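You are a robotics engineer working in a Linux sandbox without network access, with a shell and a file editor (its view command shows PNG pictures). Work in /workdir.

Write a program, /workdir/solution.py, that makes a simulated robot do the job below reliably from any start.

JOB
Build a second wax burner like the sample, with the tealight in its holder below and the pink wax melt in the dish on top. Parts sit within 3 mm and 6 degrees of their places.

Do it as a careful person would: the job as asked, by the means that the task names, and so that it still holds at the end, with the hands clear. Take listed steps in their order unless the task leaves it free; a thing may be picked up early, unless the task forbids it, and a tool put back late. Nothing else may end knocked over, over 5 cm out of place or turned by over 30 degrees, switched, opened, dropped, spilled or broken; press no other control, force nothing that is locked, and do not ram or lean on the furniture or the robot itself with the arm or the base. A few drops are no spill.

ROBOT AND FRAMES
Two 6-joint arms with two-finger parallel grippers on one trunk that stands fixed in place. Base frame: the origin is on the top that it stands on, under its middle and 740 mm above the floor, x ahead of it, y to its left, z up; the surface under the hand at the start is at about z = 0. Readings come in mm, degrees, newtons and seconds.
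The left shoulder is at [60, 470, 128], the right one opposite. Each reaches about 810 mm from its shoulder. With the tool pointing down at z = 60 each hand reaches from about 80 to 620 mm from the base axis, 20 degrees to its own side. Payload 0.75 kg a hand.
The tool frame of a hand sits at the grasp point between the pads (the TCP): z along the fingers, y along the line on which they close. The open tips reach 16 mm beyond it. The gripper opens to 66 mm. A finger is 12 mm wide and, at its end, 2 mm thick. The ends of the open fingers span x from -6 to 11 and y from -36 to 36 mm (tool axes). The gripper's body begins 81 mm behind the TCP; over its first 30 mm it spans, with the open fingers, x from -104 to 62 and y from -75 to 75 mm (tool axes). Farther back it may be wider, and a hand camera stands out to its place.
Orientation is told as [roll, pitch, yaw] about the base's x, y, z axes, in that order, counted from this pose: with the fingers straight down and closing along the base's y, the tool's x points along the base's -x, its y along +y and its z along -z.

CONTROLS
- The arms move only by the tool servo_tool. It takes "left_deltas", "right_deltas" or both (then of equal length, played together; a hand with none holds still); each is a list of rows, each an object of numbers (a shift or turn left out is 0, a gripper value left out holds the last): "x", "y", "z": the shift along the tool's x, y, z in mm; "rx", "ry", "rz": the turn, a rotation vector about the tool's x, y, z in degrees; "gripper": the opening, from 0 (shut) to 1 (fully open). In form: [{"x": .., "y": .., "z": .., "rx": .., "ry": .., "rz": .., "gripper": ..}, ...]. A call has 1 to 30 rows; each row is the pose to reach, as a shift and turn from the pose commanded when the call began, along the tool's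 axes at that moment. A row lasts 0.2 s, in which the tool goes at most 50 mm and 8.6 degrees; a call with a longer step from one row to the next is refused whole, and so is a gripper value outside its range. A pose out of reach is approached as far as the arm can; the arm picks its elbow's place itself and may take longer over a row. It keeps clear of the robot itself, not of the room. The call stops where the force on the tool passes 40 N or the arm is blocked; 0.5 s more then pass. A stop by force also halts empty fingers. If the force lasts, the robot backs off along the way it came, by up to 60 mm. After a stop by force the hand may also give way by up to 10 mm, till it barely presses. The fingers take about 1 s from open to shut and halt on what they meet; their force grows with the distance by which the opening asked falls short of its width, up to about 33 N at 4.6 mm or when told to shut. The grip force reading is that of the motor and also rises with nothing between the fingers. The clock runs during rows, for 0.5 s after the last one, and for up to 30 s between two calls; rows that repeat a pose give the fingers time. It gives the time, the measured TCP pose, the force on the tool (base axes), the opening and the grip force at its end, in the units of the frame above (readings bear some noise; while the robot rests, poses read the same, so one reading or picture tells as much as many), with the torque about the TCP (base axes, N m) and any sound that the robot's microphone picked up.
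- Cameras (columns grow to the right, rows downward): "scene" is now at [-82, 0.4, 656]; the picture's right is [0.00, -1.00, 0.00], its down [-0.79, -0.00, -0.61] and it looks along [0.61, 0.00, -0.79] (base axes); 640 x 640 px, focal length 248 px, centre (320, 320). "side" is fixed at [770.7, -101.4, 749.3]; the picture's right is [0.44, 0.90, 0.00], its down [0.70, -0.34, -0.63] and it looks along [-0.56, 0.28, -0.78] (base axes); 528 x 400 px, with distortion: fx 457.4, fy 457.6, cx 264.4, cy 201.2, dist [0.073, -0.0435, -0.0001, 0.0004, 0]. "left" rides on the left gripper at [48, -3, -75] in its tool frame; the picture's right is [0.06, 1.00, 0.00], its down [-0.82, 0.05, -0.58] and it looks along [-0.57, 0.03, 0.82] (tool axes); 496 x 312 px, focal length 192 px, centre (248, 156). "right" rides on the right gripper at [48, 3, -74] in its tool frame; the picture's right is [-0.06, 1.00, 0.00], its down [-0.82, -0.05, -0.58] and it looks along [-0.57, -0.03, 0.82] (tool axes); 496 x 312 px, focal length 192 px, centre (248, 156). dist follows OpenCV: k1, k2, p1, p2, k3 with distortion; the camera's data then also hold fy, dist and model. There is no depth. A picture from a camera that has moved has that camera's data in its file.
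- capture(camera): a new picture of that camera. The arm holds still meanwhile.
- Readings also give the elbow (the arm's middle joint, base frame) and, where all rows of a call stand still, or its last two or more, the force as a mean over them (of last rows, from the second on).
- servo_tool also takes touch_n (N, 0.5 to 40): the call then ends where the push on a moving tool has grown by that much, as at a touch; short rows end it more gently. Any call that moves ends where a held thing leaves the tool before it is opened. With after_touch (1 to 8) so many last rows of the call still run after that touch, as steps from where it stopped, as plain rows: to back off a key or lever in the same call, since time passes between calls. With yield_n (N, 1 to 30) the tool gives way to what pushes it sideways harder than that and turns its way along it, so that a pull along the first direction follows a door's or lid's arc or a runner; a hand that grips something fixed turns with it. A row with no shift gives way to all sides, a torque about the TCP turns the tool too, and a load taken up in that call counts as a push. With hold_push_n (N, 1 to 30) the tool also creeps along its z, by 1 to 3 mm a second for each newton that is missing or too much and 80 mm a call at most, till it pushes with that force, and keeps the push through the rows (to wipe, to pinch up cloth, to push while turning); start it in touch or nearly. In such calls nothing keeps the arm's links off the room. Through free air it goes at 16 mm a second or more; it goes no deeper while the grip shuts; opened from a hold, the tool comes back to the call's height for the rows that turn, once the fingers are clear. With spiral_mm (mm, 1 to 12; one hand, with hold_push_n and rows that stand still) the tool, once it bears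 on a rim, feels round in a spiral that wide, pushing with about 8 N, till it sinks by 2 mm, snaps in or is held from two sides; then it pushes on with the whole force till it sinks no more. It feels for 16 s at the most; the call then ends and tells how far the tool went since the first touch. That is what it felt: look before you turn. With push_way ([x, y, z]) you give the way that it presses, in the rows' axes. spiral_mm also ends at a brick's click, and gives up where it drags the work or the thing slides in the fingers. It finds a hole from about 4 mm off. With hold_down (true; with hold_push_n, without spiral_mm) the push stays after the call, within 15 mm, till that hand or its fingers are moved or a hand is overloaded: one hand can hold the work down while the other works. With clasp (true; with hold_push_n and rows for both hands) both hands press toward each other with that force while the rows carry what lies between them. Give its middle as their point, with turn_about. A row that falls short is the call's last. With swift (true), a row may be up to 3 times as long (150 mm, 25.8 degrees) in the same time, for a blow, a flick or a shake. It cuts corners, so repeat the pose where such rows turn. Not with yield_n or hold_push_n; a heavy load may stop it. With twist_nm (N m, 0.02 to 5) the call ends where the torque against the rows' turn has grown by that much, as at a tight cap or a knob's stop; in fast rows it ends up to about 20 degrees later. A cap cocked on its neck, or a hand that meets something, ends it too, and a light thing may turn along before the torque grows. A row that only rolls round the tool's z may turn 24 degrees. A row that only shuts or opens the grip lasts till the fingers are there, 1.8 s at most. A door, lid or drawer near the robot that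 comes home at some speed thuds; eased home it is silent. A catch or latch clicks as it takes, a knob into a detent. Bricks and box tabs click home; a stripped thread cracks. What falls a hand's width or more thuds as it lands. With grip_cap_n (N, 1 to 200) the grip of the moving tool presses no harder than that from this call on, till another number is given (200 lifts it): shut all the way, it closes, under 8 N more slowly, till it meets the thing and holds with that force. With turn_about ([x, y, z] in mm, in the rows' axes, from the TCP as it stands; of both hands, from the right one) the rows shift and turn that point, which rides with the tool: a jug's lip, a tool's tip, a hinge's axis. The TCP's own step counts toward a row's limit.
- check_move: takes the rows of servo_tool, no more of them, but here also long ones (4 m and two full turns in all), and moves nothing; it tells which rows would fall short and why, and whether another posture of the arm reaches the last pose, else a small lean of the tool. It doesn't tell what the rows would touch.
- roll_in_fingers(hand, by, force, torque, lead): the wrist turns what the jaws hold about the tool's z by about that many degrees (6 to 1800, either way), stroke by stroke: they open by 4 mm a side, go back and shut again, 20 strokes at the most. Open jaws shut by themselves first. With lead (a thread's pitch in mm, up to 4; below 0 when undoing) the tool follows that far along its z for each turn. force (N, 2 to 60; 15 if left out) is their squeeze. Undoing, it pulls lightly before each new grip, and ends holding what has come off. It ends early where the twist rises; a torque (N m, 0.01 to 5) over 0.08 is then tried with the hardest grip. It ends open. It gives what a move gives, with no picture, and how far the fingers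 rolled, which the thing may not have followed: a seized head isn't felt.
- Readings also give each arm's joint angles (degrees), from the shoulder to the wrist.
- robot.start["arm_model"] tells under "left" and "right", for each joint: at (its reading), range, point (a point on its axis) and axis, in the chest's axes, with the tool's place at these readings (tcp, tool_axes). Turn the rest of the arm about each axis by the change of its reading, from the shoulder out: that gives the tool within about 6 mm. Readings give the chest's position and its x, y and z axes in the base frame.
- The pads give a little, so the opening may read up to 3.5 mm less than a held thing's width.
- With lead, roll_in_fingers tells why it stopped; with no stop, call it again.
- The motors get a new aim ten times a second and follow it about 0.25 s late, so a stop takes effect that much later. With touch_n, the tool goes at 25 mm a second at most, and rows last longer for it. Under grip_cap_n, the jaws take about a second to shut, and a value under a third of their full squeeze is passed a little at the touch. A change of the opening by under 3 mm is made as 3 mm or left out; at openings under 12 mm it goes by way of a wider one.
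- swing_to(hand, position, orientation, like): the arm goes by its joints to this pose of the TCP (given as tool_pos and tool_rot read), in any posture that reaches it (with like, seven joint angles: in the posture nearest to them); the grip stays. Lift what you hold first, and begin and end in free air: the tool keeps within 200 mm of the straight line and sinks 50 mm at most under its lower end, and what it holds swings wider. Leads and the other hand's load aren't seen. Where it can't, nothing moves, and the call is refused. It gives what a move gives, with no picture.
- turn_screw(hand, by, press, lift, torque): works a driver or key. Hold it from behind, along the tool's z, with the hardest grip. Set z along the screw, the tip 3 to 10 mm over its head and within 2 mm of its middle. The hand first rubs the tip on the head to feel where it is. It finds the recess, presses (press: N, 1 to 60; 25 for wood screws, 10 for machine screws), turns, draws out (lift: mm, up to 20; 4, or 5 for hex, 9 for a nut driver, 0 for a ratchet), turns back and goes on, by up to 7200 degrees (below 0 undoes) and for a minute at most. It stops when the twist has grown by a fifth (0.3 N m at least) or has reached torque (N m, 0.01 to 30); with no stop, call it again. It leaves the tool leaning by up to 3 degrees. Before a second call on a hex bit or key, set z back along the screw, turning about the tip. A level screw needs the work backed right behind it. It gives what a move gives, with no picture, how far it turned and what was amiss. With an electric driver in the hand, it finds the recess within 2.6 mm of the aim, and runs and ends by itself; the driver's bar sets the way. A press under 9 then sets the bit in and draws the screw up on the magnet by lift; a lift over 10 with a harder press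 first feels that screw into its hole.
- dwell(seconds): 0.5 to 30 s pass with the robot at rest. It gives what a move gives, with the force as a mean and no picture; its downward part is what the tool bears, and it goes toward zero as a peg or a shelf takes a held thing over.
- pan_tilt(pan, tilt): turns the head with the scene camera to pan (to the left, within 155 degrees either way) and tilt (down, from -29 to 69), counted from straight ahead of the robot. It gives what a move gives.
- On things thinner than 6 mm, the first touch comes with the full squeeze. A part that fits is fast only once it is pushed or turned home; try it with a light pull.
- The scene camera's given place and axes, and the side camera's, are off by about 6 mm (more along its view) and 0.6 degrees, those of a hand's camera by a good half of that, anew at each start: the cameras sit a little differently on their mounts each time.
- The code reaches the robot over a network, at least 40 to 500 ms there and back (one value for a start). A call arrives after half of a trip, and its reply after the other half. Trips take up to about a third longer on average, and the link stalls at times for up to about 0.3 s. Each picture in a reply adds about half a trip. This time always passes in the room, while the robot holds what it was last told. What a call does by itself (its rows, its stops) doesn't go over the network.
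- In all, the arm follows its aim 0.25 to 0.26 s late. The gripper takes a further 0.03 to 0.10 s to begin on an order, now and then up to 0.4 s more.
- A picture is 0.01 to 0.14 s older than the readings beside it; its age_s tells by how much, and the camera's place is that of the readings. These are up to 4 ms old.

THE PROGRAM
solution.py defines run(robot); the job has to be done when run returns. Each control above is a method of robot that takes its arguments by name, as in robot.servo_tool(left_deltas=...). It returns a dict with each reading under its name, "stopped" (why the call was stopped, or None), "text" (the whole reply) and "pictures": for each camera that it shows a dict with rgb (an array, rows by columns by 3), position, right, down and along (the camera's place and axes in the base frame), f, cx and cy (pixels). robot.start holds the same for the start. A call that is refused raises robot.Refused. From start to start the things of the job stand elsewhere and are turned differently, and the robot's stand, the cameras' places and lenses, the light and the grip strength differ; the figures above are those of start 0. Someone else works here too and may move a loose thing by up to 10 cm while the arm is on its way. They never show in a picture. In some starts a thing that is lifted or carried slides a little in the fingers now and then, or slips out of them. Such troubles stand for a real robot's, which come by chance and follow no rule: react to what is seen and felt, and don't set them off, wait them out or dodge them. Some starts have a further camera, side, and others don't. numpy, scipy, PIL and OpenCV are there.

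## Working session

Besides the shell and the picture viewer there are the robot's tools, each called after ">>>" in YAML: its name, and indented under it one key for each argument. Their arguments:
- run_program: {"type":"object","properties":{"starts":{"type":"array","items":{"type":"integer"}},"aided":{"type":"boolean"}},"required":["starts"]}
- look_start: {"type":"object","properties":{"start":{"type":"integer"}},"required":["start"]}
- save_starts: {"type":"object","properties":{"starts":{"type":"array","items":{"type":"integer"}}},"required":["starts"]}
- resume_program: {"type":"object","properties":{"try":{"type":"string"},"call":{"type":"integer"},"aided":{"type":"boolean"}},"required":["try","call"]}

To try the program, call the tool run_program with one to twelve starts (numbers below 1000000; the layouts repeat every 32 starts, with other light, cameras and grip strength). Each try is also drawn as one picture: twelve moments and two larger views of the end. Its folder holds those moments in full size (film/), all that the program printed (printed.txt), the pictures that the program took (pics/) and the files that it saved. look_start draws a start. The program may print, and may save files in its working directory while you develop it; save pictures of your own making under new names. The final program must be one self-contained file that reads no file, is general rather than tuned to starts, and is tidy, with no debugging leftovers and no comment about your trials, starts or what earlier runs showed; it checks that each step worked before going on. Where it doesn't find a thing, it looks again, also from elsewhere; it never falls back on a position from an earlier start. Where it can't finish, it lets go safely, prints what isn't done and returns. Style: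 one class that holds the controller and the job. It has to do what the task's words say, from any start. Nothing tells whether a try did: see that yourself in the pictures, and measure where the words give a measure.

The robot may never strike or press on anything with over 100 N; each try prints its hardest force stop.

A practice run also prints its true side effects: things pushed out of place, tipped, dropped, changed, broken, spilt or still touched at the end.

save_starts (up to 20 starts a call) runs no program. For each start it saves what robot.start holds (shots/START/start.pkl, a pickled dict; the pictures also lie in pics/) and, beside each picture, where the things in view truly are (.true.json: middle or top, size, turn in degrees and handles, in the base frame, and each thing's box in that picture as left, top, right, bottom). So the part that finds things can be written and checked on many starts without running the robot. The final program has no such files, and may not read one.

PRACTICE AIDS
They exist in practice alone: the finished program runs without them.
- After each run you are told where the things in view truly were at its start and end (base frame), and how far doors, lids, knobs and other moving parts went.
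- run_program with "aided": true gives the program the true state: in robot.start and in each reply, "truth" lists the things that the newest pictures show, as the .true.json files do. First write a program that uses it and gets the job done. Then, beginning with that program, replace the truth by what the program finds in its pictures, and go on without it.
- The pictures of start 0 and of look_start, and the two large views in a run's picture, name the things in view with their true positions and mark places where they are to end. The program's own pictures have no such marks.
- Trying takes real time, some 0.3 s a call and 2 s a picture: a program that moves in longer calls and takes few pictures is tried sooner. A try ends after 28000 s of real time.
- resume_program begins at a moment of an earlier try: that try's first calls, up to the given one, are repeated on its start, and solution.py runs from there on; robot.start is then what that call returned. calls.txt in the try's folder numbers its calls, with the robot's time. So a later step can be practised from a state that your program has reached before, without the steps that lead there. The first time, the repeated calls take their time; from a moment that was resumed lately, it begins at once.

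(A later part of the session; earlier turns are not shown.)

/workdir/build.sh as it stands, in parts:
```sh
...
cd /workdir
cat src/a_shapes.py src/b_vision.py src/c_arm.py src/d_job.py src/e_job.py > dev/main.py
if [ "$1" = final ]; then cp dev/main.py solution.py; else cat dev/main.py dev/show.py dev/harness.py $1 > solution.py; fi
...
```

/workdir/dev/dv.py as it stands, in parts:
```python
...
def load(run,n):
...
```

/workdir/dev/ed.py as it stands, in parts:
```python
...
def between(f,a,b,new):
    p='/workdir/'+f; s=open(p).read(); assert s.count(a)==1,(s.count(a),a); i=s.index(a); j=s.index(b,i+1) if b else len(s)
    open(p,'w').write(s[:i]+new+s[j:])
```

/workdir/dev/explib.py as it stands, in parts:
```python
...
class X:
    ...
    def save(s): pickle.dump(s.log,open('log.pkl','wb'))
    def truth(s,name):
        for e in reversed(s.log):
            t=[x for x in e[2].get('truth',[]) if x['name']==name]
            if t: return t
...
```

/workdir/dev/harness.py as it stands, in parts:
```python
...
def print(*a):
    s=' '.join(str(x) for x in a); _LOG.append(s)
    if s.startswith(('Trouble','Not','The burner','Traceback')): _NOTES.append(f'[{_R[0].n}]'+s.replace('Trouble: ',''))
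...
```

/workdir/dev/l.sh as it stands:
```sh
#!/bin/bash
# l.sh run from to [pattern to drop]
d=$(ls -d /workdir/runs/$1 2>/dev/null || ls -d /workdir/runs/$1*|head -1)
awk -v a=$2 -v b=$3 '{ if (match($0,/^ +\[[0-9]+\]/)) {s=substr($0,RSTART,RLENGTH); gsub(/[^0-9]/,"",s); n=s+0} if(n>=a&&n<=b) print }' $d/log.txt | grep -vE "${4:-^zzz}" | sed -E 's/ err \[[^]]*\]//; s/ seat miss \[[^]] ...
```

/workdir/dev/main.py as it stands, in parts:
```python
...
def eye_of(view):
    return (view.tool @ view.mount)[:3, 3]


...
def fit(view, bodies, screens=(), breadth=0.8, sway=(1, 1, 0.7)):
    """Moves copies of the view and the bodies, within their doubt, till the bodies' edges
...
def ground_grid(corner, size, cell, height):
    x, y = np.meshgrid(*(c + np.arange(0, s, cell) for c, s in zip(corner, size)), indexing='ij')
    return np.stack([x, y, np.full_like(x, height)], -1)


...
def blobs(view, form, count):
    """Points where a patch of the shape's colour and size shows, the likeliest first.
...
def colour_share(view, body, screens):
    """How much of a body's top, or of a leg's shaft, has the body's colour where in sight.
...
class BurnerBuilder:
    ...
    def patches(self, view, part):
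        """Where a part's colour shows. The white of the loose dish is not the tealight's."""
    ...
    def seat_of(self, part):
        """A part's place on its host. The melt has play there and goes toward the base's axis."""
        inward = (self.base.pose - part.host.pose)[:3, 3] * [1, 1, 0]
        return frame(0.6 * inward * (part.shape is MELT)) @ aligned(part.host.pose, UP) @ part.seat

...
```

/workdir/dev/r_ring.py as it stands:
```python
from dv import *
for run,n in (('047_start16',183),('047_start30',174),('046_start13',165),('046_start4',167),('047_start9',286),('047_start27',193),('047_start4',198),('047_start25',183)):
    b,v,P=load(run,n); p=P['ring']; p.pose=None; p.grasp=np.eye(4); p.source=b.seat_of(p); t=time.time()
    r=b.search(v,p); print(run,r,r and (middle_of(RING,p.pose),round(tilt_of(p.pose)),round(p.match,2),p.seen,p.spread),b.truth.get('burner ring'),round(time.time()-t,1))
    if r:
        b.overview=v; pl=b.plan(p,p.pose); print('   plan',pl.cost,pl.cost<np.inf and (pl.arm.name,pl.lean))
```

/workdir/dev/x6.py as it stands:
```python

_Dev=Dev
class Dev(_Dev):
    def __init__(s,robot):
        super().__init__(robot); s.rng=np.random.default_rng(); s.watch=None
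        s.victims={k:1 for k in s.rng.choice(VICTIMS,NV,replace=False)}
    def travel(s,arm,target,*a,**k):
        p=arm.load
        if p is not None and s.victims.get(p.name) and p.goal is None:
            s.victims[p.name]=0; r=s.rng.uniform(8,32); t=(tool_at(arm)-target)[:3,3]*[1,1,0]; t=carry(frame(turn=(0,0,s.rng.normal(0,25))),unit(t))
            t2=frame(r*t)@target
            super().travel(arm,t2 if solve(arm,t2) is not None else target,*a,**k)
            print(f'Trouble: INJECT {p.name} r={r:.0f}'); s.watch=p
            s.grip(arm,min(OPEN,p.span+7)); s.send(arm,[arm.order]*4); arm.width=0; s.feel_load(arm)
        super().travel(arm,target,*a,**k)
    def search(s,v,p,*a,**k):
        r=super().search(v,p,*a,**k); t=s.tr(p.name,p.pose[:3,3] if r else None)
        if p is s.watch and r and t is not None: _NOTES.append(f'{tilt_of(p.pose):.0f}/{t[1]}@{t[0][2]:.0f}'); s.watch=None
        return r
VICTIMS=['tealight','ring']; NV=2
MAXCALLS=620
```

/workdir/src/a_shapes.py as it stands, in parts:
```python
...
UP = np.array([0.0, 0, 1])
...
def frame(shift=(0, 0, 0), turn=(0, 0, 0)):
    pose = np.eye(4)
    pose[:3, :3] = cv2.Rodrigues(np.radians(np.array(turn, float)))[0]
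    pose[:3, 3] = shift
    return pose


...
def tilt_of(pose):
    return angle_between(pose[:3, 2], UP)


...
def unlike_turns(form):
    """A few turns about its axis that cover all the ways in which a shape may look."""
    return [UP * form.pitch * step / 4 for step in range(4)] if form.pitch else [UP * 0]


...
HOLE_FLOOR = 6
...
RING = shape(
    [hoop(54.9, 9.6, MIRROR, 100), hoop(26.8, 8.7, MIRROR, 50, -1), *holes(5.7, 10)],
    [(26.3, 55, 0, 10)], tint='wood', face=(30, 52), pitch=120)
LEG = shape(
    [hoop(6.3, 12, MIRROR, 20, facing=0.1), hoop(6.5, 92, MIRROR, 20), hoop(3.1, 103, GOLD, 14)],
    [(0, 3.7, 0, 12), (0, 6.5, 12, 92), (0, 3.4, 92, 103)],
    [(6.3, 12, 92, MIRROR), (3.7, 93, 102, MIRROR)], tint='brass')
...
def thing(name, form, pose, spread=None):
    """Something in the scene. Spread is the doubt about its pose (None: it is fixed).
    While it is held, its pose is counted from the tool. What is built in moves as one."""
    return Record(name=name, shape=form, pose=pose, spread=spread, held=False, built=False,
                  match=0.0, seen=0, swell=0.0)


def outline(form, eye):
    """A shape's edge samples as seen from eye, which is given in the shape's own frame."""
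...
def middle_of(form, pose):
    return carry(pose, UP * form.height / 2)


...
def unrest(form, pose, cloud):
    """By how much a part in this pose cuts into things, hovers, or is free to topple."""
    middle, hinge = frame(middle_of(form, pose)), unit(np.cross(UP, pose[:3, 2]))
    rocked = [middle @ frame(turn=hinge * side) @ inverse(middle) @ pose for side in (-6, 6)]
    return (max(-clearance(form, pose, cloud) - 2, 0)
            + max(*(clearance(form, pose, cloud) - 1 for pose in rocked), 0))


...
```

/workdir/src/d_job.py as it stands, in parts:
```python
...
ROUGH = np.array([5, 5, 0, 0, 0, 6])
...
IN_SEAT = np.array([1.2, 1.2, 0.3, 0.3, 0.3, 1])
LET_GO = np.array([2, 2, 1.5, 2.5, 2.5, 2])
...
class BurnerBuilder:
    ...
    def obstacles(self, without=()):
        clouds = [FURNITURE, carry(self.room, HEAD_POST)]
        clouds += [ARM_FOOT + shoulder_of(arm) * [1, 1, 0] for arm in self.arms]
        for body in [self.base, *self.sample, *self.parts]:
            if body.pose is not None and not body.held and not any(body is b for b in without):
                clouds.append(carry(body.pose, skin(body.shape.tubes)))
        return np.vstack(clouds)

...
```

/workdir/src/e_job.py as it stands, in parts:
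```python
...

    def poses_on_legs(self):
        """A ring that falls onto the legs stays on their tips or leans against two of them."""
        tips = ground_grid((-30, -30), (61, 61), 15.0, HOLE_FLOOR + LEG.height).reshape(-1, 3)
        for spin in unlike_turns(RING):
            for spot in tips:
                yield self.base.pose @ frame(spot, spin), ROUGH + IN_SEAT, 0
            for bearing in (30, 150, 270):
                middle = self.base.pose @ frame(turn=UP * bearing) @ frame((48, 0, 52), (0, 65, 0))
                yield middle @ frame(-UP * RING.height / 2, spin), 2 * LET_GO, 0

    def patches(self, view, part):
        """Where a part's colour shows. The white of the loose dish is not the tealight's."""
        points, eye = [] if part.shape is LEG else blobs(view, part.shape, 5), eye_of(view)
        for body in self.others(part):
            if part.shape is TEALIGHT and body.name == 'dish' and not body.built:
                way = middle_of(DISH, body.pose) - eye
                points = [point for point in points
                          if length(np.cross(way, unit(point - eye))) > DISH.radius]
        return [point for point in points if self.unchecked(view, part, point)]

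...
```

```bash
cd /workdir/dev && cat > r_ring2.py <<'E'
from dv import *
for run,n in (('047_start4',198),('047_start25',183)):
    b,v,P=load(run,n); p=P['ring']; p.pose=None; p.grasp=np.eye(4); p.source=b.seat_of(p)
    print(run,'eye',eye_of(v),'blobs',[x for x in blobs(v,RING,5)],b.patches(v,p),b.truth.get('burner ring'))
    others=b.others(p); steady=copy(v); steady.doubt=np.zeros((6,6)); N=len(outline(RING,np.full(3,200))); out=[]
    for poses in (b.likely_poses,b.resting_poses,b.fallen_poses):
        for pose,spread,bias in poses(v,p):
            f=fit(steady,[thing('h',RING,pose,spread)],others)[1][0]; c=colour_share(v,f,others)
            out.append((bias+.65*f.match*min(1,f.seen/(.55*N))+.35*c,poses.__name__[:4],middle_of(RING,f.pose),round(tilt_of(f.pose)),round(f.match,2),int(f.seen),round(float(c),2),round(unrest(RING,f.pose,b.obstacles([p])),1)))
    for o in sorted(out,key=lambda o:-o[0])[:3]: print('   ',round(float(o[0]),2),*o[1:])
E
python3 r_ring2.py; cd ..; grep -n "search ring True" runs/047_start4/log.txt runs/047_start25/log.txt | cut -c1-170; python3 -c "
from PIL import Image
f=['runs/047_start4/L198.jpg','runs/047_start25/L183.jpg']
ims=[Image.open(x).resize((620,390)) for x in f]
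W=Image.new('RGB',(1240,390))
for i,im in enumerate(ims): W.paste(im,(620*(i%2),390*(i//2)))
W.save('pics/z.png')"
```

```text
047_start4 eye [  3.9  71.7 275.3] blobs [array([-52. ,  10. ,  14.5]), array([ 4. , 38. , 14.5]), array([-36. ,  84. ,  14.5]), array([80. , 26. , 14.5]), array([-442. , -340. ,   14.5])] [array([-52. ,  10. ,  14.5]), array([ 4. , 38. , 14.5]), array([-36. ,  84. ,  14.5]), array([80. , 26. , 14.5]), array([-442. , -340. ,   14.5])] (array([-50.8,  14.4,  34. ]), 22)
    0.65 rest [-53.3  14.1  14. ] 0 0.56 100 0.87 1.0
    0.62 rest [-53.6  14.1  14. ] 0 0.49 108 0.86 1.0
    0.61 rest [-53.5  14.1  14. ] 0 0.47 110 0.86 1.0
047_start25 eye [  2.2  77.5 275.7] blobs [array([-48. ,  12. ,  14.5]), array([ 6. , 52. , 14.5]), array([80. , 52. , 14.5]), array([18. , -4. , 14.5]), array([-38. ,  86. ,  14.5])] [array([-48. ,  12. ,  14.5]), array([ 6. , 52. , 14.5]), array([80. , 52. , 14.5]), array([18. , -4. , 14.5]), array([-38. ,  86. ,  14.5])] (array([-47.5,  14.5,  34. ]), 22)
    0.71 rest [-49.8  15.   14. ] 0 0.64 101 0.88 1.0
    0.67 rest [-49.6  15.3  14. ] 0 0.58 102 0.88 1.0
    0.66 rest [-49.9  15.   14. ] 0 0.57 101 0.88 1.0
runs/047_start4/log.txt:314:  search ring True [474.3 216.8   0. ] ax(-0.0,0.0) yaw 96.4 0.64/192 TRUE [-50.8  14.4  34. ] tilt 22
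runs/047_start4/log.txt:361:  search ring True [-47.8  14.7  29.3] ax(-20.4,-6.8) yaw -126.2 0.92/192 TRUE [-50.8  14.4  34. ] tilt 22
runs/047_start4/log.txt:396:  search ring True [  0.7  38.5 107. ] ax(-0.0,0.0) yaw -0.7 0.91/162 TRUE [  0.   38.1 112. ] tilt 0
runs/047_start25/log.txt:287:  search ring True [420.1 260.7   0. ] ax(-0.0,0.0) yaw 93.5 0.57/192 TRUE [-47.5  14.5  34. ] tilt 22
runs/047_start25/log.txt:334:  search ring True [-44.9  15.7  31.1] ax(-19.4,-10.3) yaw 117.4 0.94/192 TRUE [-47.5  14.5  34. ] tilt 22
runs/047_start25/log.txt:368:  search ring True [  0.3  37.8 107. ] ax(-0.0,-0.0) yaw -0.7 0.99/153 TRUE [ -0.2  37.3 112. ] tilt 0
```

View /workdir/pics/z.png

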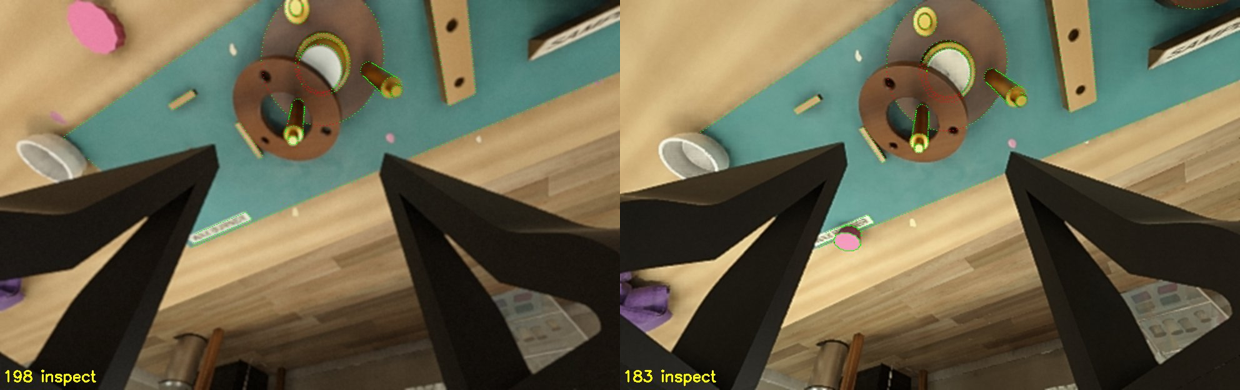

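```bash
cd /workdir && python3 - <<'E'
import sys; sys.path.insert(0,'dev')
from ed import *
between('src/e_job.py','    def poses_on_legs(self):','    def patches(self','''    def poses_on_legs(self):
        """A ring that falls onto the legs stays on their tips, leans against two of them,
        or drops round one and lies aslant on the holder."""
        tips = ground_grid((-30, -30), (61, 61), 15.0, HOLE_FLOOR + LEG.height).reshape(-1, 3)
        aslant = [(30, frame((48, 0, 52), (0, 65, 0))), (90, frame((54, 0, 25), (0, 22, 0)))]
        for spin in unlike_turns(RING):
            for spot in tips:
                yield self.base.pose @ frame(spot, spin), ROUGH + IN_SEAT, 0
            for (bearing, middle), turn in product(aslant, (0, 120, 240)):
                middle = self.base.pose @ frame(turn=UP * (bearing + turn)) @ middle
                yield middle @ frame(-UP * RING.height / 2, spin), 2 * LET_GO, 0

''')
E
sed -i "s/^VICTIMS=.*/VICTIMS=['ring','dish','melt']; NV=3/" dev/x6.py; sed -i 's/r=s.rng.uniform(8,32)/r=s.rng.uniform(8,40)/' dev/x6.py; ./build.sh dev/x6.py && cd dev && python3 r_ring.py
```

```text
1967 solution.py
047_start16 True (array([-22.6,  41.3, 124.2]), 0, np.float64(0.91), np.int64(188), array([1.2, 1.2, 0.3, 0.3, 0.3, 1. ])) (array([-22.5,  41.1, 124. ]), 0) 7.3
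   plan 3.3159693791257014 ('left', 0)
047_start30 True (array([-18.8,  47.2, 124.4]), 0, np.float64(0.89), np.int64(186), array([1.2, 1.2, 0.3, 0.3, 0.3, 1. ])) (array([-19.,  47., 124.]), 0) 7.1
   plan 5.5166685322267375 ('left', 0)
046_start13 True (array([-36.8,  66.8,  62.1]), 65, np.float64(0.97), np.int64(167), array([2. , 2. , 1.5, 2.5, 2.5, 2. ])) (array([-37.8,  66.7,  61. ]), 65) 7.8
   plan 108.35424504284745 ('left', 42)
046_start4 True (array([-41.9,  65.6,  61.2]), 65, np.float64(0.8), np.int64(167), array([2. , 2. , 1.5, 2.5, 2.5, 2. ])) (array([-42.5,  64.9,  61. ]), 64) 8.0
   plan 106.34403203096613 ('left', 42)
047_start9 True (array([-20.7,  28.3, 124.1]), 0, np.float64(0.94), np.int64(178), array([1.2, 1.2, 0.3, 0.3, 0.3, 1. ])) (array([-20. ,  27.7, 124. ]), 0) 7.3
   plan 9.841258988595762 ('left', 0)
047_start27 True (array([-14.3,  35. , 124.7]), 0, np.float64(0.84), np.int64(187), array([1.2, 1.2, 0.3, 0.3, 0.3, 1. ])) (array([-14.2,  35.5, 124. ]), 0) 7.3
   plan 2.71418703830969 ('left', 0)
047_start4 True (array([-50.2,  14.2,  33. ]), 22, np.float64(0.94), np.int64(185), array([2. , 2. , 1.5, 2.5, 2.5, 2. ])) (array([-50.8,  14.4,  34. ]), 22) 7.5
   plan 64.56608069517613 ('left', 0)
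047_start25 True (array([-46.9,  14.9,  34.3]), 22, np.float64(0.94), np.int64(185), array([2. , 2. , 1.5, 2.5, 2.5, 2. ])) (array([-47.5,  14.5,  34. ]), 22) 7.9
   plan 67.17915594279422 ('left', 0)
```

>>> run_program:
  starts: [3,4,11,13,16,20,27,30]
  aided: true

```text
start 3: the program ran to its end; ended at 690 s after 374 calls; force stops 5, the hardest at 52 N; side effects: none; picture: runs/048_start3/film.png
truly, at the start (base frame, mm): burner base middle [348.0, 211.0, 18.0], turned 85.0 degrees; brass leg middle [431.0, 316.0, 65.0], turned 85.0 degrees; brass leg middle [382.0, 321.0, 65.0], turned 85.0 degrees; brass leg middle [332.0, 325.0, 65.0], turned 85.0 degrees; tealight holder middle [443.0, 144.0, 18.0], turned 85.0 degrees; white tealight middle [449.0, -94.0, 21.0], turned 57.0 degrees; burner ring middle [338.0, 70.0, 23.0], turned 85.0 degrees; melt dish middle [286.0, -65.0, 22.0], turned 119.0 degrees; pink wax melt middle [481.0, 34.0, 16.0], turned -135.0 degrees; purple t-shirt middle [335.0, -502.0, 33.0], its own corners (two of the hem, then the upper outer ends) [[361.0, -458.0, 35.0], [370.0, -481.0, 1.0], [328.0, -542.0, 1.0], [310.0, -385.0, 11.0]], the middle of its top edge [272.0, -495.0, 2.0], 18% lying open; sample burner middle [368.0, 439.0, 70.0], turned 85.0 degrees; teal kit board middle [386.0, 208.0, 15.0], turned 85.0 degrees; red tape gun middle [196.0, 729.0, 29.0], turned 100.0 degrees
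truly, at the end (base frame, mm): burner base middle [350.0, 203.0, 18.0], turned 96.0 degrees; brass leg middle [368.0, 241.0, 67.0], turned 109.0 degrees; brass leg middle [375.0, 169.0, 67.0], turned 66.0 degrees; brass leg middle [309.0, 199.0, 67.0], turned 64.0 degrees; tealight holder middle [351.0, 203.0, 31.0], turned 89.0 degrees; white tealight middle [350.0, 204.0, 38.0], turned 93.0 degrees; burner ring middle [362.0, 163.0, 36.0], turned 66.0 degrees; melt dish middle [286.0, -65.0, 22.0], turned 119.0 degrees; pink wax melt middle [483.0, 34.0, 16.0], turned -137.0 degrees; sample burner middle [368.0, 439.0, 70.0], turned 85.0 degrees; purple t-shirt middle [335.0, -502.0, 33.0], its own corners (two of the hem, then the upper outer ends) [[361.0, -458.0, 35.0], [370.0, -481.0, 1.0], [328.0, -542.0, 1.0], [310.0, -385.0, 11.0]], the middle of its top edge [272.0, -495.0, 2.0], 18% lying open; teal kit board middle [386.0, 208.0, 15.0], turned 85.0 degrees; red tape gun middle [196.0, 729.0, 29.0], turned 100.0 degrees
mmanded pose is now measured one | [364]left arm was stopped: it did not get where it was sent | [365]left arm was stopped: stopped in row 4 (left hand): force on tool passed its limit at 44 N (readings are from after stop); commanded pose is now measured one | [366]left arm was stopped: it did not get where it was sent | [367]left arm was stopped: stopped in row 4 (left hand): force on tool passed its limit at 41 N (readings are from after stop); commanded pose is now measured one | [374]Not done: ring, dish, melt calls 374 time 689.6 cpu 73

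start 4: the program ran to its end; ended at 816 s after 386 calls; force stops 0; side effects: none; picture: runs/048_start4/film.png
truly, at the start (base frame, mm): burner base middle [369.0, 185.0, 18.0], turned 87.0 degrees; brass leg middle [448.0, 293.0, 65.0], turned 87.0 degrees; brass leg middle [398.0, 295.0, 65.0], turned 87.0 degrees; brass leg middle [348.0, 298.0, 65.0], turned 87.0 degrees; tealight holder middle [466.0, 122.0, 18.0], turned 87.0 degrees; white tealight middle [518.0, 27.0, 17.0], turned 77.0 degrees; burner ring middle [365.0, 43.0, 23.0], turned 87.0 degrees; melt dish middle [300.0, -134.0, 18.0], turned 76.0 degrees; pink wax melt middle [245.0, 23.0, 9.0], turned -97.0 degrees; sample burner middle [379.0, 412.0, 70.0], turned 87.0 degrees; teal kit board middle [407.0, 183.0, 15.0], turned 87.0 degrees
truly, at the end (base frame, mm): burner base middle [371.0, 184.0, 18.0], turned 87.0 degrees; brass leg middle [394.0, 218.0, 67.0], turned 56.0 degrees; brass leg middle [389.0, 146.0, 67.0], turned 71.0 degrees; brass leg middle [329.0, 186.0, 67.0], turned 73.0 degrees; tealight holder middle [371.0, 184.0, 31.0], turned 87.0 degrees; white tealight middle [370.0, 184.0, 38.0], turned 104.0 degrees; burner ring middle [371.0, 184.0, 112.0], turned -154.0 degrees; melt dish middle [371.0, 183.0, 118.0], turned 18.0 degrees; pink wax melt middle [230.0, 231.0, 9.0], turned 27.0 degrees; sample burner middle [379.0, 412.0, 70.0], turned 87.0 degrees; purple t-shirt middle [335.0, -502.0, 33.0], its own corners (two of the hem, then the upper outer ends) [[361.0, -458.0, 35.0], [370.0, -481.0, 1.0], [328.0, -542.0, 1.0], [310.0, -385.0, 11.0]], the middle of its top edge [272.0, -495.0, 2.0], 18% lying open; teal kit board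 middle [407.0, 182.0, 15.0], turned 87.0 degrees; red tape gun middle [196.0, 729.0, 29.0], turned 100.0 degrees
[199]INJECT ring r=26 | [203]ring slipped | 22/23@35 | [259]INJECT dish r=14 | [263]dish slipped | 35/35@125 | [302]INJECT melt r=27 | [306]melt slipped | 29/162@14 | [315]melt lies otherwise | [319]melt is not where it was | [332]melt lies otherwise | [335]melt lies otherwise | [338]melt lies otherwise | [345]melt lies otherwise | [359]fingers missed melt | [386]Not done: melt calls 386 time 816.2 cpu 161

start 11: the program ran to its end; ended at 535 s after 322 calls; force stops 0; side effects: none; picture: runs/048_start11/film.png
truly, at the start (base frame, mm): burner base middle [391.0, 237.0, 18.0], turned 89.0 degrees; brass leg middle [467.0, 347.0, 65.0], turned 89.0 degrees; brass leg middle [417.0, 349.0, 65.0], turned 89.0 degrees; brass leg middle [367.0, 350.0, 65.0], turned 89.0 degrees; tealight holder middle [517.0, 386.0, 18.0], turned -20.0 degrees; white tealight middle [502.0, -116.0, 12.0], turned 57.0 degrees; burner ring middle [391.0, 95.0, 23.0], turned 89.0 degrees; melt dish middle [420.0, -61.0, 22.0], turned 29.0 degrees; pink wax melt middle [253.0, -101.0, 9.0], turned 79.0 degrees; purple t-shirt middle [335.0, -502.0, 33.0], its own corners (two of the hem, then the upper outer ends) [[361.0, -458.0, 35.0], [370.0, -481.0, 1.0], [328.0, -542.0, 1.0], [310.0, -385.0, 11.0]], the middle of its top edge [272.0, -495.0, 2.0], 18% lying open; sample burner middle [394.0, 465.0, 70.0], turned 89.0 degrees; teal kit board middle [429.0, 236.0, 15.0], turned 89.0 degrees
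truly, at the end (base frame, mm): burner base middle [391.0, 237.0, 18.0], turned 89.0 degrees; brass leg middle [413.0, 273.0, 67.0], turned 102.0 degrees; brass leg middle [412.0, 200.0, 67.0], turned 74.0 degrees; brass leg middle [350.0, 238.0, 67.0], turned 59.0 degrees; tealight holder middle [392.0, 237.0, 31.0], turned -48.0 degrees; white tealight middle [391.0, 238.0, 38.0], turned 116.0 degrees; burner ring middle [392.0, 237.0, 112.0], turned -151.0 degrees; melt dish middle [392.0, 237.0, 118.0], turned 135.0 degrees; pink wax melt middle [391.0, 239.0, 118.0], turned 118.0 degrees; sample burner middle [394.0, 465.0, 70.0], turned 89.0 degrees; purple t-shirt middle [335.0, -502.0, 33.0], its own corners (two of the hem, then the upper outer ends) [[361.0, -458.0, 35.0], [370.0, -481.0, 1.0], [328.0, -542.0, 1.0], [310.0, -385.0, 11.0]], the middle of its top edge [272.0, -495.0, 2.0], 18% lying open; teal kit board middle [429.0, 236.0, 15.0], turned 89.0 degrees; red tape gun middle [196.0, 729.0, 29.0], turned 100.0 degrees
[175]INJECT ring r=27 | [179]ring slipped | 21/21@34 | [220]INJECT dish r=22 | [224]dish slipped | 78/78@127 | [266]INJECT melt r=14 | [270]melt slipped | 82/82@127 | [322]The burner is built. calls 322 time 534.7 cpu 66

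start 13: the program ran to its end; ended at 538 s after 314 calls; force stops 0; side effects: none; picture: runs/048_start13/film.png
truly, at the start (base frame, mm): burner base middle [379.0, 155.0, 18.0], turned 91.0 degrees; brass leg middle [449.0, 268.0, 65.0], turned 91.0 degrees; brass leg middle [399.0, 267.0, 65.0], turned 91.0 degrees; brass leg middle [349.0, 266.0, 65.0], turned 91.0 degrees; tealight holder middle [254.0, 316.0, 9.0], turned -44.0 degrees; white tealight middle [489.0, 38.0, 21.0], turned -75.0 degrees; burner ring middle [385.0, 13.0, 23.0], turned 91.0 degrees; melt dish middle [490.0, -140.0, 22.0], turned -144.0 degrees; pink wax melt middle [525.0, -50.0, 18.0], turned 86.0 degrees; sample burner middle [372.0, 383.0, 70.0], turned 91.0 degrees; teal kit board middle [417.0, 156.0, 15.0], turned 91.0 degrees
truly, at the end (base frame, mm): burner base middle [379.0, 155.0, 18.0], turned 91.0 degrees; brass leg middle [399.0, 191.0, 67.0], turned 60.0 degrees; brass leg middle [400.0, 119.0, 67.0], turned 76.0 degrees; brass leg middle [337.0, 154.0, 67.0], turned 77.0 degrees; tealight holder middle [379.0, 154.0, 31.0], turned 30.0 degrees; white tealight middle [379.0, 154.0, 38.0], turned -78.0 degrees; burner ring middle [378.0, 155.0, 112.0], turned 91.0 degrees; melt dish middle [378.0, 156.0, 118.0], turned -83.0 degrees; pink wax melt middle [378.0, 155.0, 118.0], turned -148.0 degrees; sample burner middle [372.0, 383.0, 70.0], turned 91.0 degrees; purple t-shirt middle [334.0, -502.0, 33.0], its own corners (two of the hem, then the upper outer ends) [[361.0, -458.0, 35.0], [370.0, -481.0, 1.0], [328.0, -542.0, 1.0], [310.0, -385.0, 11.0]], the middle of its top edge [272.0, -495.0, 2.0], 18% lying open; red tape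 gun middle [196.0, 729.0, 29.0], turned 100.0 degrees; teal kit board middle [417.0, 156.0, 15.0], turned 91.0 degrees
[38]tealight lies otherwise | [147]INJECT ring r=16 | [151]ring slipped | 0/0@124 | [220]INJECT dish r=26 | [224]dish slipped | 0/0@130 | [286]INJECT melt r=22 | [290]melt slipped | 0/0@140 | [314]The burner is built. calls 314 time 537.9 cpu 75

start 16: the program ran to its end; ended at 517 s after 310 calls; force stops 0; side effects: none; picture: runs/048_start16/film.png
truly, at the start (base frame, mm): burner base middle [358.0, 233.0, 18.0], turned 95.0 degrees; brass leg middle [420.0, 351.0, 65.0], turned 95.0 degrees; brass leg middle [370.0, 347.0, 65.0], turned 95.0 degrees; brass leg middle [320.0, 342.0, 65.0], turned 95.0 degrees; tealight holder middle [481.0, 361.0, 18.0], turned -146.0 degrees; white tealight middle [425.0, -124.0, 12.0], turned -137.0 degrees; burner ring middle [374.0, 92.0, 23.0], turned 95.0 degrees; melt dish middle [271.0, -123.0, 13.0], turned 167.0 degrees; pink wax melt middle [495.0, -14.0, 18.0], turned 13.0 degrees; purple t-shirt middle [335.0, -502.0, 33.0], its own corners (two of the hem, then the upper outer ends) [[361.0, -458.0, 35.0], [370.0, -481.0, 1.0], [328.0, -542.0, 1.0], [310.0, -385.0, 11.0]], the middle of its top edge [272.0, -495.0, 2.0], 18% lying open; sample burner middle [334.0, 460.0, 70.0], turned 95.0 degrees; teal kit board middle [396.0, 237.0, 15.0], turned 95.0 degrees
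truly, at the end (base frame, mm): burner base middle [358.0, 233.0, 18.0], turned 95.0 degrees; brass leg middle [376.0, 271.0, 67.0], turned 65.0 degrees; brass leg middle [383.0, 199.0, 67.0], turned 80.0 degrees; brass leg middle [317.0, 229.0, 67.0], turned 65.0 degrees; tealight holder middle [359.0, 233.0, 31.0], turned -147.0 degrees; white tealight middle [358.0, 232.0, 38.0], turned -91.0 degrees; burner ring middle [359.0, 233.0, 112.0], turned 95.0 degrees; melt dish middle [359.0, 233.0, 118.0], turned 166.0 degrees; pink wax melt middle [358.0, 233.0, 118.0], turned 35.0 degrees; sample burner middle [334.0, 460.0, 70.0], turned 95.0 degrees; purple t-shirt middle [335.0, -502.0, 33.0], its own corners (two of the hem, then the upper outer ends) [[361.0, -458.0, 35.0], [370.0, -481.0, 1.0], [328.0, -542.0, 1.0], [310.0, -385.0, 11.0]], the middle of its top edge [272.0, -495.0, 2.0], 18% lying open; teal kit board middle [396.0, 237.0, 15.0], turned 95.0 degrees; red tape gun middle [196.0, 729.0, 29.0], turned 100.0 degrees
[142]INJECT ring r=9 | [146]ring slipped | 0/0@124 | [188]INJECT dish r=22 | [192]dish slipped | 2/0@130 | [258]INJECT melt r=20 | [262]melt slipped | 82/82@127 | [310]The burner is built. calls 310 time 516.5 cpu 57

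start 20: the program ran to its end; ended at 631 s after 359 calls; force stops 0; side effects: none; picture: runs/048_start20/film.png
truly, at the start (base frame, mm): burner base middle [343.0, 214.0, 18.0], turned 88.0 degrees; brass leg middle [419.0, 324.0, 65.0], turned 88.0 degrees; brass leg middle [369.0, 325.0, 65.0], turned 88.0 degrees; brass leg middle [319.0, 326.0, 65.0], turned 88.0 degrees; tealight holder middle [501.0, 322.0, 15.0], turned 30.0 degrees; white tealight middle [486.0, 11.0, 19.0], turned -67.0 degrees; burner ring middle [342.0, 72.0, 23.0], turned 88.0 degrees; melt dish middle [278.0, -45.0, 22.0], turned 66.0 degrees; pink wax melt middle [423.0, -62.0, 18.0], turned 54.0 degrees; purple t-shirt middle [335.0, -502.0, 33.0], its own corners (two of the hem, then the upper outer ends) [[361.0, -458.0, 35.0], [370.0, -481.0, 1.0], [328.0, -542.0, 1.0], [310.0, -385.0, 11.0]], the middle of its top edge [272.0, -495.0, 2.0], 18% lying open; sample burner middle [347.0, 442.0, 70.0], turned 88.0 degrees; teal kit board middle [381.0, 213.0, 15.0], turned 88.0 degrees
truly, at the end (base frame, mm): burner base middle [344.0, 214.0, 18.0], turned 89.0 degrees; brass leg middle [366.0, 250.0, 67.0], turned 43.0 degrees; brass leg middle [364.0, 177.0, 67.0], turned 74.0 degrees; brass leg middle [302.0, 214.0, 67.0], turned 73.0 degrees; tealight holder middle [344.0, 213.0, 31.0], turned -14.0 degrees; white tealight middle [344.0, 213.0, 38.0], turned 76.0 degrees; burner ring middle [344.0, 214.0, 112.0], turned -151.0 degrees; melt dish middle [343.0, 214.0, 118.0], turned -30.0 degrees; pink wax melt middle [342.0, 217.0, 118.0], turned -121.0 degrees; sample burner middle [347.0, 442.0, 70.0], turned 88.0 degrees; purple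 t-shirt middle [335.0, -502.0, 33.0], its own corners (two of the hem, then the upper outer ends) [[361.0, -458.0, 35.0], [370.0, -481.0, 1.0], [328.0, -542.0, 1.0], [310.0, -385.0, 11.0]], the middle of its top edge [272.0, -495.0, 2.0], 18% lying open; teal kit board middle [381.0, 213.0, 15.0], turned 88.0 degrees; red tape gun middle [196.0, 729.0, 29.0], turned 100.0 degrees
[70]tealight lies otherwise | [149]leg 3 slipped | [188]INJECT ring r=27 | [192]ring slipped | 23/23@35 | [232]INJECT dish r=15 | [236]dish slipped | 39/39@125 | [304]INJECT melt r=13 | [308]melt slipped | 95/82@127 | [359]The burner is built. calls 359 time 631.2 cpu 120

start 27: the program ran to its end; ended at 503 s after 272 calls; force stops 0; side effects: none; picture: runs/048_start27/film.png
truly, at the start (base frame, mm): burner base middle [210.0, 9.0, 18.0], turned -92.0 degrees; brass leg middle [134.0, -101.0, 65.0], turned -92.0 degrees; brass leg middle [184.0, -103.0, 65.0], turned -92.0 degrees; brass leg middle [234.0, -104.0, 65.0], turned -92.0 degrees; tealight holder middle [112.0, 69.0, 18.0], turned -92.0 degrees; white tealight middle [92.0, -116.0, 21.0], turned 79.0 degrees; burner ring middle [211.0, 151.0, 23.0], turned -92.0 degrees; melt dish middle [227.0, 287.0, 22.0], turned 81.0 degrees; pink wax melt middle [91.0, 166.0, 18.0], turned 110.0 degrees; teal kit board middle [172.0, 10.0, 15.0], turned -92.0 degrees; sample burner middle [206.0, -219.0, 70.0], turned -92.0 degrees
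truly, at the end (base frame, mm): burner base middle [210.0, 8.0, 18.0], turned -91.0 degrees; brass leg middle [189.0, -28.0, 67.0], turned -106.0 degrees; brass leg middle [190.0, 45.0, 67.0], turned -106.0 degrees; brass leg middle [252.0, 7.0, 67.0], turned -47.0 degrees; tealight holder middle [210.0, 8.0, 31.0], turned -136.0 degrees; white tealight middle [210.0, 8.0, 38.0], turned 110.0 degrees; burner ring middle [210.0, 8.0, 112.0], turned 149.0 degrees; melt dish middle [210.0, 7.0, 118.0], turned 29.0 degrees; pink wax melt middle [210.0, 8.0, 118.0], turned 119.0 degrees; red tape gun middle [354.0, -529.0, 29.0], turned -80.0 degrees; brown shipping carton left top flap middle [220.0, -660.0, 9.0], turned to 0.0 degrees (shut 90.0, open 0.0); brown shipping carton front top flap middle [224.0, -695.0, 2.0], turned to 0.0 degrees (shut 90.0, open 0.0); sample burner middle [206.0, -219.0, 70.0], turned -92.0 degrees; purple t-shirt middle [215.0, 702.0, 33.0], its own corners (two of the hem, then the upper outer ends) [[189.0, 658.0, 35.0], [180.0, 681.0, 1.0], [222.0, 742.0, 1.0], [240.0, 585.0, 11.0]], the middle of its top edge [278.0, 695.0, 2.0], 18% lying open; brown shipping carton left wall middle [130.0, -660.0, 9.0], turned to 2.0 degrees (shut 90.0, open 0.0); brown shipping carton middle [130.0, -695.0, 2.0], turned -90.0 degrees
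truly, parts that move: brown shipping carton front bottom flap turns from 90 (shut) to 0 (open) degrees: 0 at the start, 0 to 0 on the way, 0 at the end; brown shipping carton left top flap turns from 90 (shut) to 0 (open) degrees: 0 at the start, 0 to 0 on the way, 0 at the end; brown shipping carton front top flap turns from 90 (shut) to 0 (open) degrees: 0 at the start, 0 to 0 on the way, 0 at the end; brown shipping carton left wall turns from 90 (shut) to 0 (open) degrees: 2 at the start, 2 to 2 on the way, 2 at the end
[16]holder lies otherwise | [151]INJECT ring r=35 | [155]ring slipped | 22/23@35 | [197]INJECT dish r=11 | [201]dish slipped | 36/35@124 | [245]INJECT melt r=20 | [249]melt slipped | 0/0@140 | [272]The burner is built. calls 272 time 503.1 cpu 61

start 30: the program ran to its end; ended at 540 s after 300 calls; force stops 0; side effects: none; picture: runs/048_start30/film.png
truly, at the start (base frame, mm): burner base middle [203.0, 30.0, 18.0], turned -90.0 degrees; brass leg middle [130.0, -82.0, 65.0], turned -90.0 degrees; brass leg middle [180.0, -82.0, 65.0], turned -90.0 degrees; brass leg middle [230.0, -82.0, 65.0], turned -90.0 degrees; tealight holder middle [103.0, 88.0, 18.0], turned -90.0 degrees; white tealight middle [29.0, 247.0, 12.0], turned -29.0 degrees; burner ring middle [200.0, 172.0, 23.0], turned -90.0 degrees; melt dish middle [303.0, 289.0, 13.0], turned 12.0 degrees; pink wax melt middle [107.0, 223.0, 18.0], turned -113.0 degrees; red tape gun middle [354.0, -529.0, 29.0], turned -80.0 degrees; brown shipping carton left top flap middle [220.0, -660.0, 9.0], turned to 0.0 degrees (shut 90.0, open 0.0); sample burner middle [205.0, -198.0, 70.0], turned -90.0 degrees; brown shipping carton left wall middle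 [130.0, -660.0, 9.0], turned to 2.0 degrees (shut 90.0, open 0.0); carton leaflet middle [619.0, -780.0, 133.0], turned -90.0 degrees; brown shipping carton middle [130.0, -695.0, 2.0], turned -90.0 degrees; purple t-shirt middle [215.0, 702.0, 33.0], its own corners (two of the hem, then the upper outer ends) [[189.0, 658.0, 35.0], [180.0, 681.0, 1.0], [222.0, 742.0, 1.0], [240.0, 585.0, 11.0]], the middle of its top edge [278.0, 695.0, 2.0], 18% lying open
truly, at the end (base frame, mm): burner base middle [203.0, 30.0, 18.0], turned -90.0 degrees; brass leg middle [182.0, -6.0, 67.0], turned -104.0 degrees; brass leg middle [182.0, 66.0, 67.0], turned -104.0 degrees; brass leg middle [245.0, 30.0, 67.0], turned -45.0 degrees; tealight holder middle [203.0, 30.0, 31.0], turned -119.0 degrees; white tealight middle [203.0, 30.0, 38.0], turned 62.0 degrees; burner ring middle [203.0, 30.0, 112.0], turned -89.0 degrees; melt dish middle [203.0, 29.0, 118.0], turned 137.0 degrees; pink wax melt middle [203.0, 30.0, 118.0], turned -89.0 degrees; red tape gun middle [354.0, -529.0, 29.0], turned -80.0 degrees; brown shipping carton left top flap middle [220.0, -660.0, 9.0], turned to 0.0 degrees (shut 90.0, open 0.0); purple t-shirt middle [215.0, 702.0, 33.0], its own corners (two of the hem, then the upper outer ends) [[189.0, 658.0, 35.0], [180.0, 681.0, 1.0], [222.0, 742.0, 1.0], [240.0, 585.0, 11.0]], the middle of its top edge [278.0, 695.0, 2.0], 18% lying open; brown shipping carton front top flap middle [224.0, -695.0, 2.0], turned to 0.0 degrees (shut 90.0, open 0.0); sample burner middle [205.0, -198.0, 70.0], turned -90.0 degrees; brown shipping carton left wall middle [130.0, -660.0, 9.0], turned to 2.0 degrees (shut 90.0, open 0.0); brown shipping carton middle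 [130.0, -695.0, 2.0], turned -90.0 degrees
truly, parts that move: brown shipping carton left top flap turns from 90 (shut) to 0 (open) degrees: 0 at the start, 0 to 0 on the way, 0 at the end; brown shipping carton left wall turns from 90 (shut) to 0 (open) degrees: 2 at the start, 2 to 2 on the way, 2 at the end; brown shipping carton left bottom flap turns from 90 (shut) to 0 (open) degrees: 0 at the start, 0 to 0 on the way, 0 at the end; brown shipping carton front top flap turns from 90 (shut) to 0 (open) degrees: 0 at the start, 0 to 0 on the way, 0 at the end
[16]holder lies otherwise | [160]INJECT ring r=12 | [164]ring slipped | 0/0@124 | [200]INJECT dish r=23 | [204]dish slipped | 0/53@125 | [213]dish is not where it was | [218]dish is not where it was | [228]dish is not where it was | [272]INJECT melt r=22 | [276]melt slipped | 0/0@140 | [300]The burner is built. calls 300 time 540.1 cpu 78
```

```bash
cd /workdir && grep -E "Trouble|plan|==|!!|search" runs/048_start3/log.txt | sed -n '/ring pick/,$p' | sed -E 's/ +/ /g' | cut -c1-150 | head -50
```

```text
== ring pick 143 259.5
== ring put 152 276.6
Trouble: INJECT ring r=33
Trouble: the ring slipped out of the fingers
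== ring find 157 288.5
 search ring True [-48.7 23.6 27.3] ax(-20.0,-4.5) yaw -66.0 0.75/182 TRUE [-50.3 24.7 35. ] tilt 22
 plan ring left cost 41 q [ 53.2 28.7 86.3 -6.9 85.4 -44.9] lean 0 spot None 0.1s
== ring pick 159 290.5
 search ring True [-48. 25. 30.8] ax(-21.4,-4.1) yaw -64.2 0.67/124 TRUE [-50.3 24.7 35. ] tilt 22
== ring put 169 323.3
Trouble: the ring does not go in
== ring put 220 409.6
 search ring True [-47.6 22.2 32.6] ax(-22.4,-7.8) yaw -64.7 0.88/144 TRUE [-50. 20.7 36. ] tilt 24
 plan ring left cost 50 q [ 55.8 37.9 74.6 -12.7 101. -43.3] lean -12 spot None 0.3s
== ring pick 234 434.0
== ring put 245 452.9
Trouble: the ring does not go in
== ring put 288 527.3
 search ring True [-47. 21.7 32.1] ax(-21.6,-6.7) yaw -59.0 0.80/147 TRUE [-50.1 21.7 36. ] tilt 24
 plan ring left cost 54 q [ 52.9 31.2 82.6 -6.3 89.3 -38.6] lean 0 spot None 0.1s
== ring pick 300 548.6
== ring put 310 571.5
Trouble: the ring does not go in
== ring put 355 648.2
 !! 358 stopped in row 6 (left hand): the force on the tool passed its limit at 40 N (the readings are from after the stop); the commanded pose is now
Trouble: the left arm was stopped: stopped in row 6 (left hand): the force on the tool passed its limit at 40 N (the readings are from after the stop)
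== ring put 358 656.0
 !! 361 stopped in row 3 (left hand): the force on the tool passed its limit at 52 N (the readings are from after the stop); the commanded pose is now
Trouble: the left arm was stopped: stopped in row 3 (left hand): the force on the tool passed its limit at 52 N (the readings are from after the stop)
== ring put 361 660.4
Trouble: the left arm was stopped: it did not get where it was sent
== ring put 362 662.3
 !! 363 stopped in row 4 (left hand): the force on the tool passed its limit at 46 N (the readings are from after the stop); the commanded pose is now
Trouble: the left arm was stopped: stopped in row 4 (left hand): the force on the tool passed its limit at 46 N (the readings are from after the stop)
== ring put 363 664.0
Trouble: the left arm was stopped: it did not get where it was sent
== ring put 364 665.9
 !! 365 stopped in row 4 (left hand): the force on the tool passed its limit at 44 N (the readings are from after the stop); the commanded pose is now
Trouble: the left arm was stopped: stopped in row 4 (left hand): the force on the tool passed its limit at 44 N (the readings are from after the stop)
== ring put 365 667.5
Trouble: the left arm was stopped: it did not get where it was sent
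== ring put 366 669.4
 !! 367 stopped in row 4 (left hand): the force on the tool passed its limit at 41 N (the readings are from after the stop); the commanded pose is now
Trouble: the left arm was stopped: stopped in row 4 (left hand): the force on the tool passed its limit at 41 N (the readings are from after the stop)
 !! 368 stopped in row 4 (left hand): the force on the tool changed by as much as was asked; the commanded pose now lies on the row's line, as far alo
```

```bash
cd /workdir && ./dev/l.sh 048_start20 336 360 'line<settle|\] settle' | cut -c1-190
```

```text
 [339] look left pick tool [0.7 220.1 44.6] w 57.7 corr [0.3 0.2 0.1 0 0 -0.] hits 214/241 melt:0.67/82
 melt at [3.5 222.3 -0.] ax(0.0,0.0) TRUE-est [-4.1 -3.2 0.] tilt 180 base [-0.6 0.2 0.]
 search melt True [3.3 222.7 0.] ax(0.0,0.0) 0.74/81 TRUE [-0.6 219.1 9.] tilt 180
 [342] look left pick tool [1.2 220.5 28.9] w 57.7 corr [0.3 0.2 0 0.1 -0.1 -0.] hits 164/188 melt:0.71/84
 melt at [2.9 222.7 -0.] ax(-0.0,0.0) TRUE-est [-3.5 -3.6 0.] tilt 180 base [-0.6 0.2 0.]
 [343] grip 0 -> 34.4 force 6.2
 [344] pick n=9 miss [0. -0.7 1.3 -0.2 0.4 0.1] F [-0.9 0.8 -2.5] w 34.4
 [345] look left check_load tool [0.5 219.7 72.4] w 34.4 corr [-0.3 -0.1 0 -0.1 0 0.] hits 282/302 melt:0.68/57
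 melt held [-3.5 -0.2 -28.5] ax(-3.4,-0.5) at [3. 222. 43.8] ax(2.6,2.7) TRUE-est [-5.1 -2.3 0.2] tilt 179 base [-0.6 0.2 0.]
== melt put 345 595.6
 [346] travel n=15 miss [-4.5 0.9 -0.6 0 0.4 -0.4] F [0.4 -0.7 0.6] w 34.4
 [347] look left check_load tool [-11.8 33.4 187.1] w 34.4 corr [-0.7 0.1 -0.3 -0.2 0.1 0.1] hits 527/537 leg 1:1.00/16 leg 3:1.00/16 ring:1.00/108 dish:1.00/58 melt:0.83/53
 melt held [2.2 0.2 -31.1] ax(-20.4,-1.0) at [-4.8 38.3 157.1] ax(0.5,0.2) TRUE-est [-2.6 -1.6 2.9] tilt 160 base [-1.5 -0.2 0.]
 [349] look left check_load tool [-6. 33. 165.1] w 34.4 corr [0.1 0.3 -0.6 -0.1 0.1 -0.] hits 538/545 leg 1:0.94/16 leg 2:0.94/16 leg 3:1.00/16 ring:1.00/114 dish:1.00/74 melt:0.90/51
 melt held [2.1 -0.2 -30.5] ax(-20.5,-1.2) at [0.9 38.1 135.8] ax(-0.1,0.4) TRUE-est [-2.2 -1.2 2.2] tilt 160 base [-1.6 -0.4 0.]
 [350] put n=8 miss [0.6 -0.3 -0.5 -0.3 0.2 -0.] F [-0.5 -0.9 0.5] w 34.4
 [351] look left check_load tool [-4.4 32.2 145.6] w 34.4 corr [0.3 -0.1 0.2 0.1 -0.1 0.1] hits 487/498 leg 1:0.88/16 leg 2:1.00/16 leg 3:1.00/16 ring:1.00/111 dish:0.99/84 melt:0.85/52
 melt held [2.8 -0.1 -31.8] ax(-20.7,-1.1) at [2.3 37.2 114.8] ax(0.4,0.3) TRUE-est [-2.6 -1.3 4.2] tilt 160 base [-1.7 -0.3 0.]
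 [353] look left check_load tool [-7.9 30.7 147.8] w 34.4 corr [-0.2 0 0 0 0 -0.1] hits 463/473 leg 1:1.00/16 leg 2:1.00/16 leg 3:0.94/16 ring:1.00/111 dish:0.94/85 melt:0.92/52
 melt held [5.2 -0.1 -31.2] ax(-30.3,-1.1) at [1.5 37.5 118.3] ax(-0.4,-0.5) TRUE-est [-1.7 -1.4 4.7] tilt 149 base [-1.7 -0.4 0.]
 [354] grip 37 -> 37.5 force 0.1
 [355] release n=4 miss [0.3 0.5 -1.8 0.3 -0.3 0.1] F [-0.6 -0.8 -1.6] w 37.5
 [356] withdraw n=4 miss [0.4 0.8 0.7 0.2 -0.1 -0.1] F [-3.4 3.5 -2.] w 37.5
 [357] grip 66 -> 66.1 force 0.1
 [358] look left judge tool [-19.5 23.7 179.3] w 66.1 corr [-0.5 0.4 0.4 0 0.1 0.] hits 626/634 leg 1:1.00/16 leg 2:1.00/16 leg 3:1.00/16 ring:1.00/127 dish:1.00/120 melt:0.89/72
 melt at [3.8 39.2 104.7] ax(-0.2,0.9) TRUE-est [-1.1 -0.2 4.3] tilt 180 base [-1.5 -0.3 0.]
 search melt True [3.4 38.7 109.] ax(0.0,0.0) 0.86/72 TRUE [2.6 39.1 118.] tilt 180
 judged melt built
 [359] park n=17 miss [-1.7 1.1 2.4 -0.7 0.4 0.1] F [0.2 0.1 -0.2] w 66.1
The burner is built.
calls 359 time 631.2 cpu 120
```

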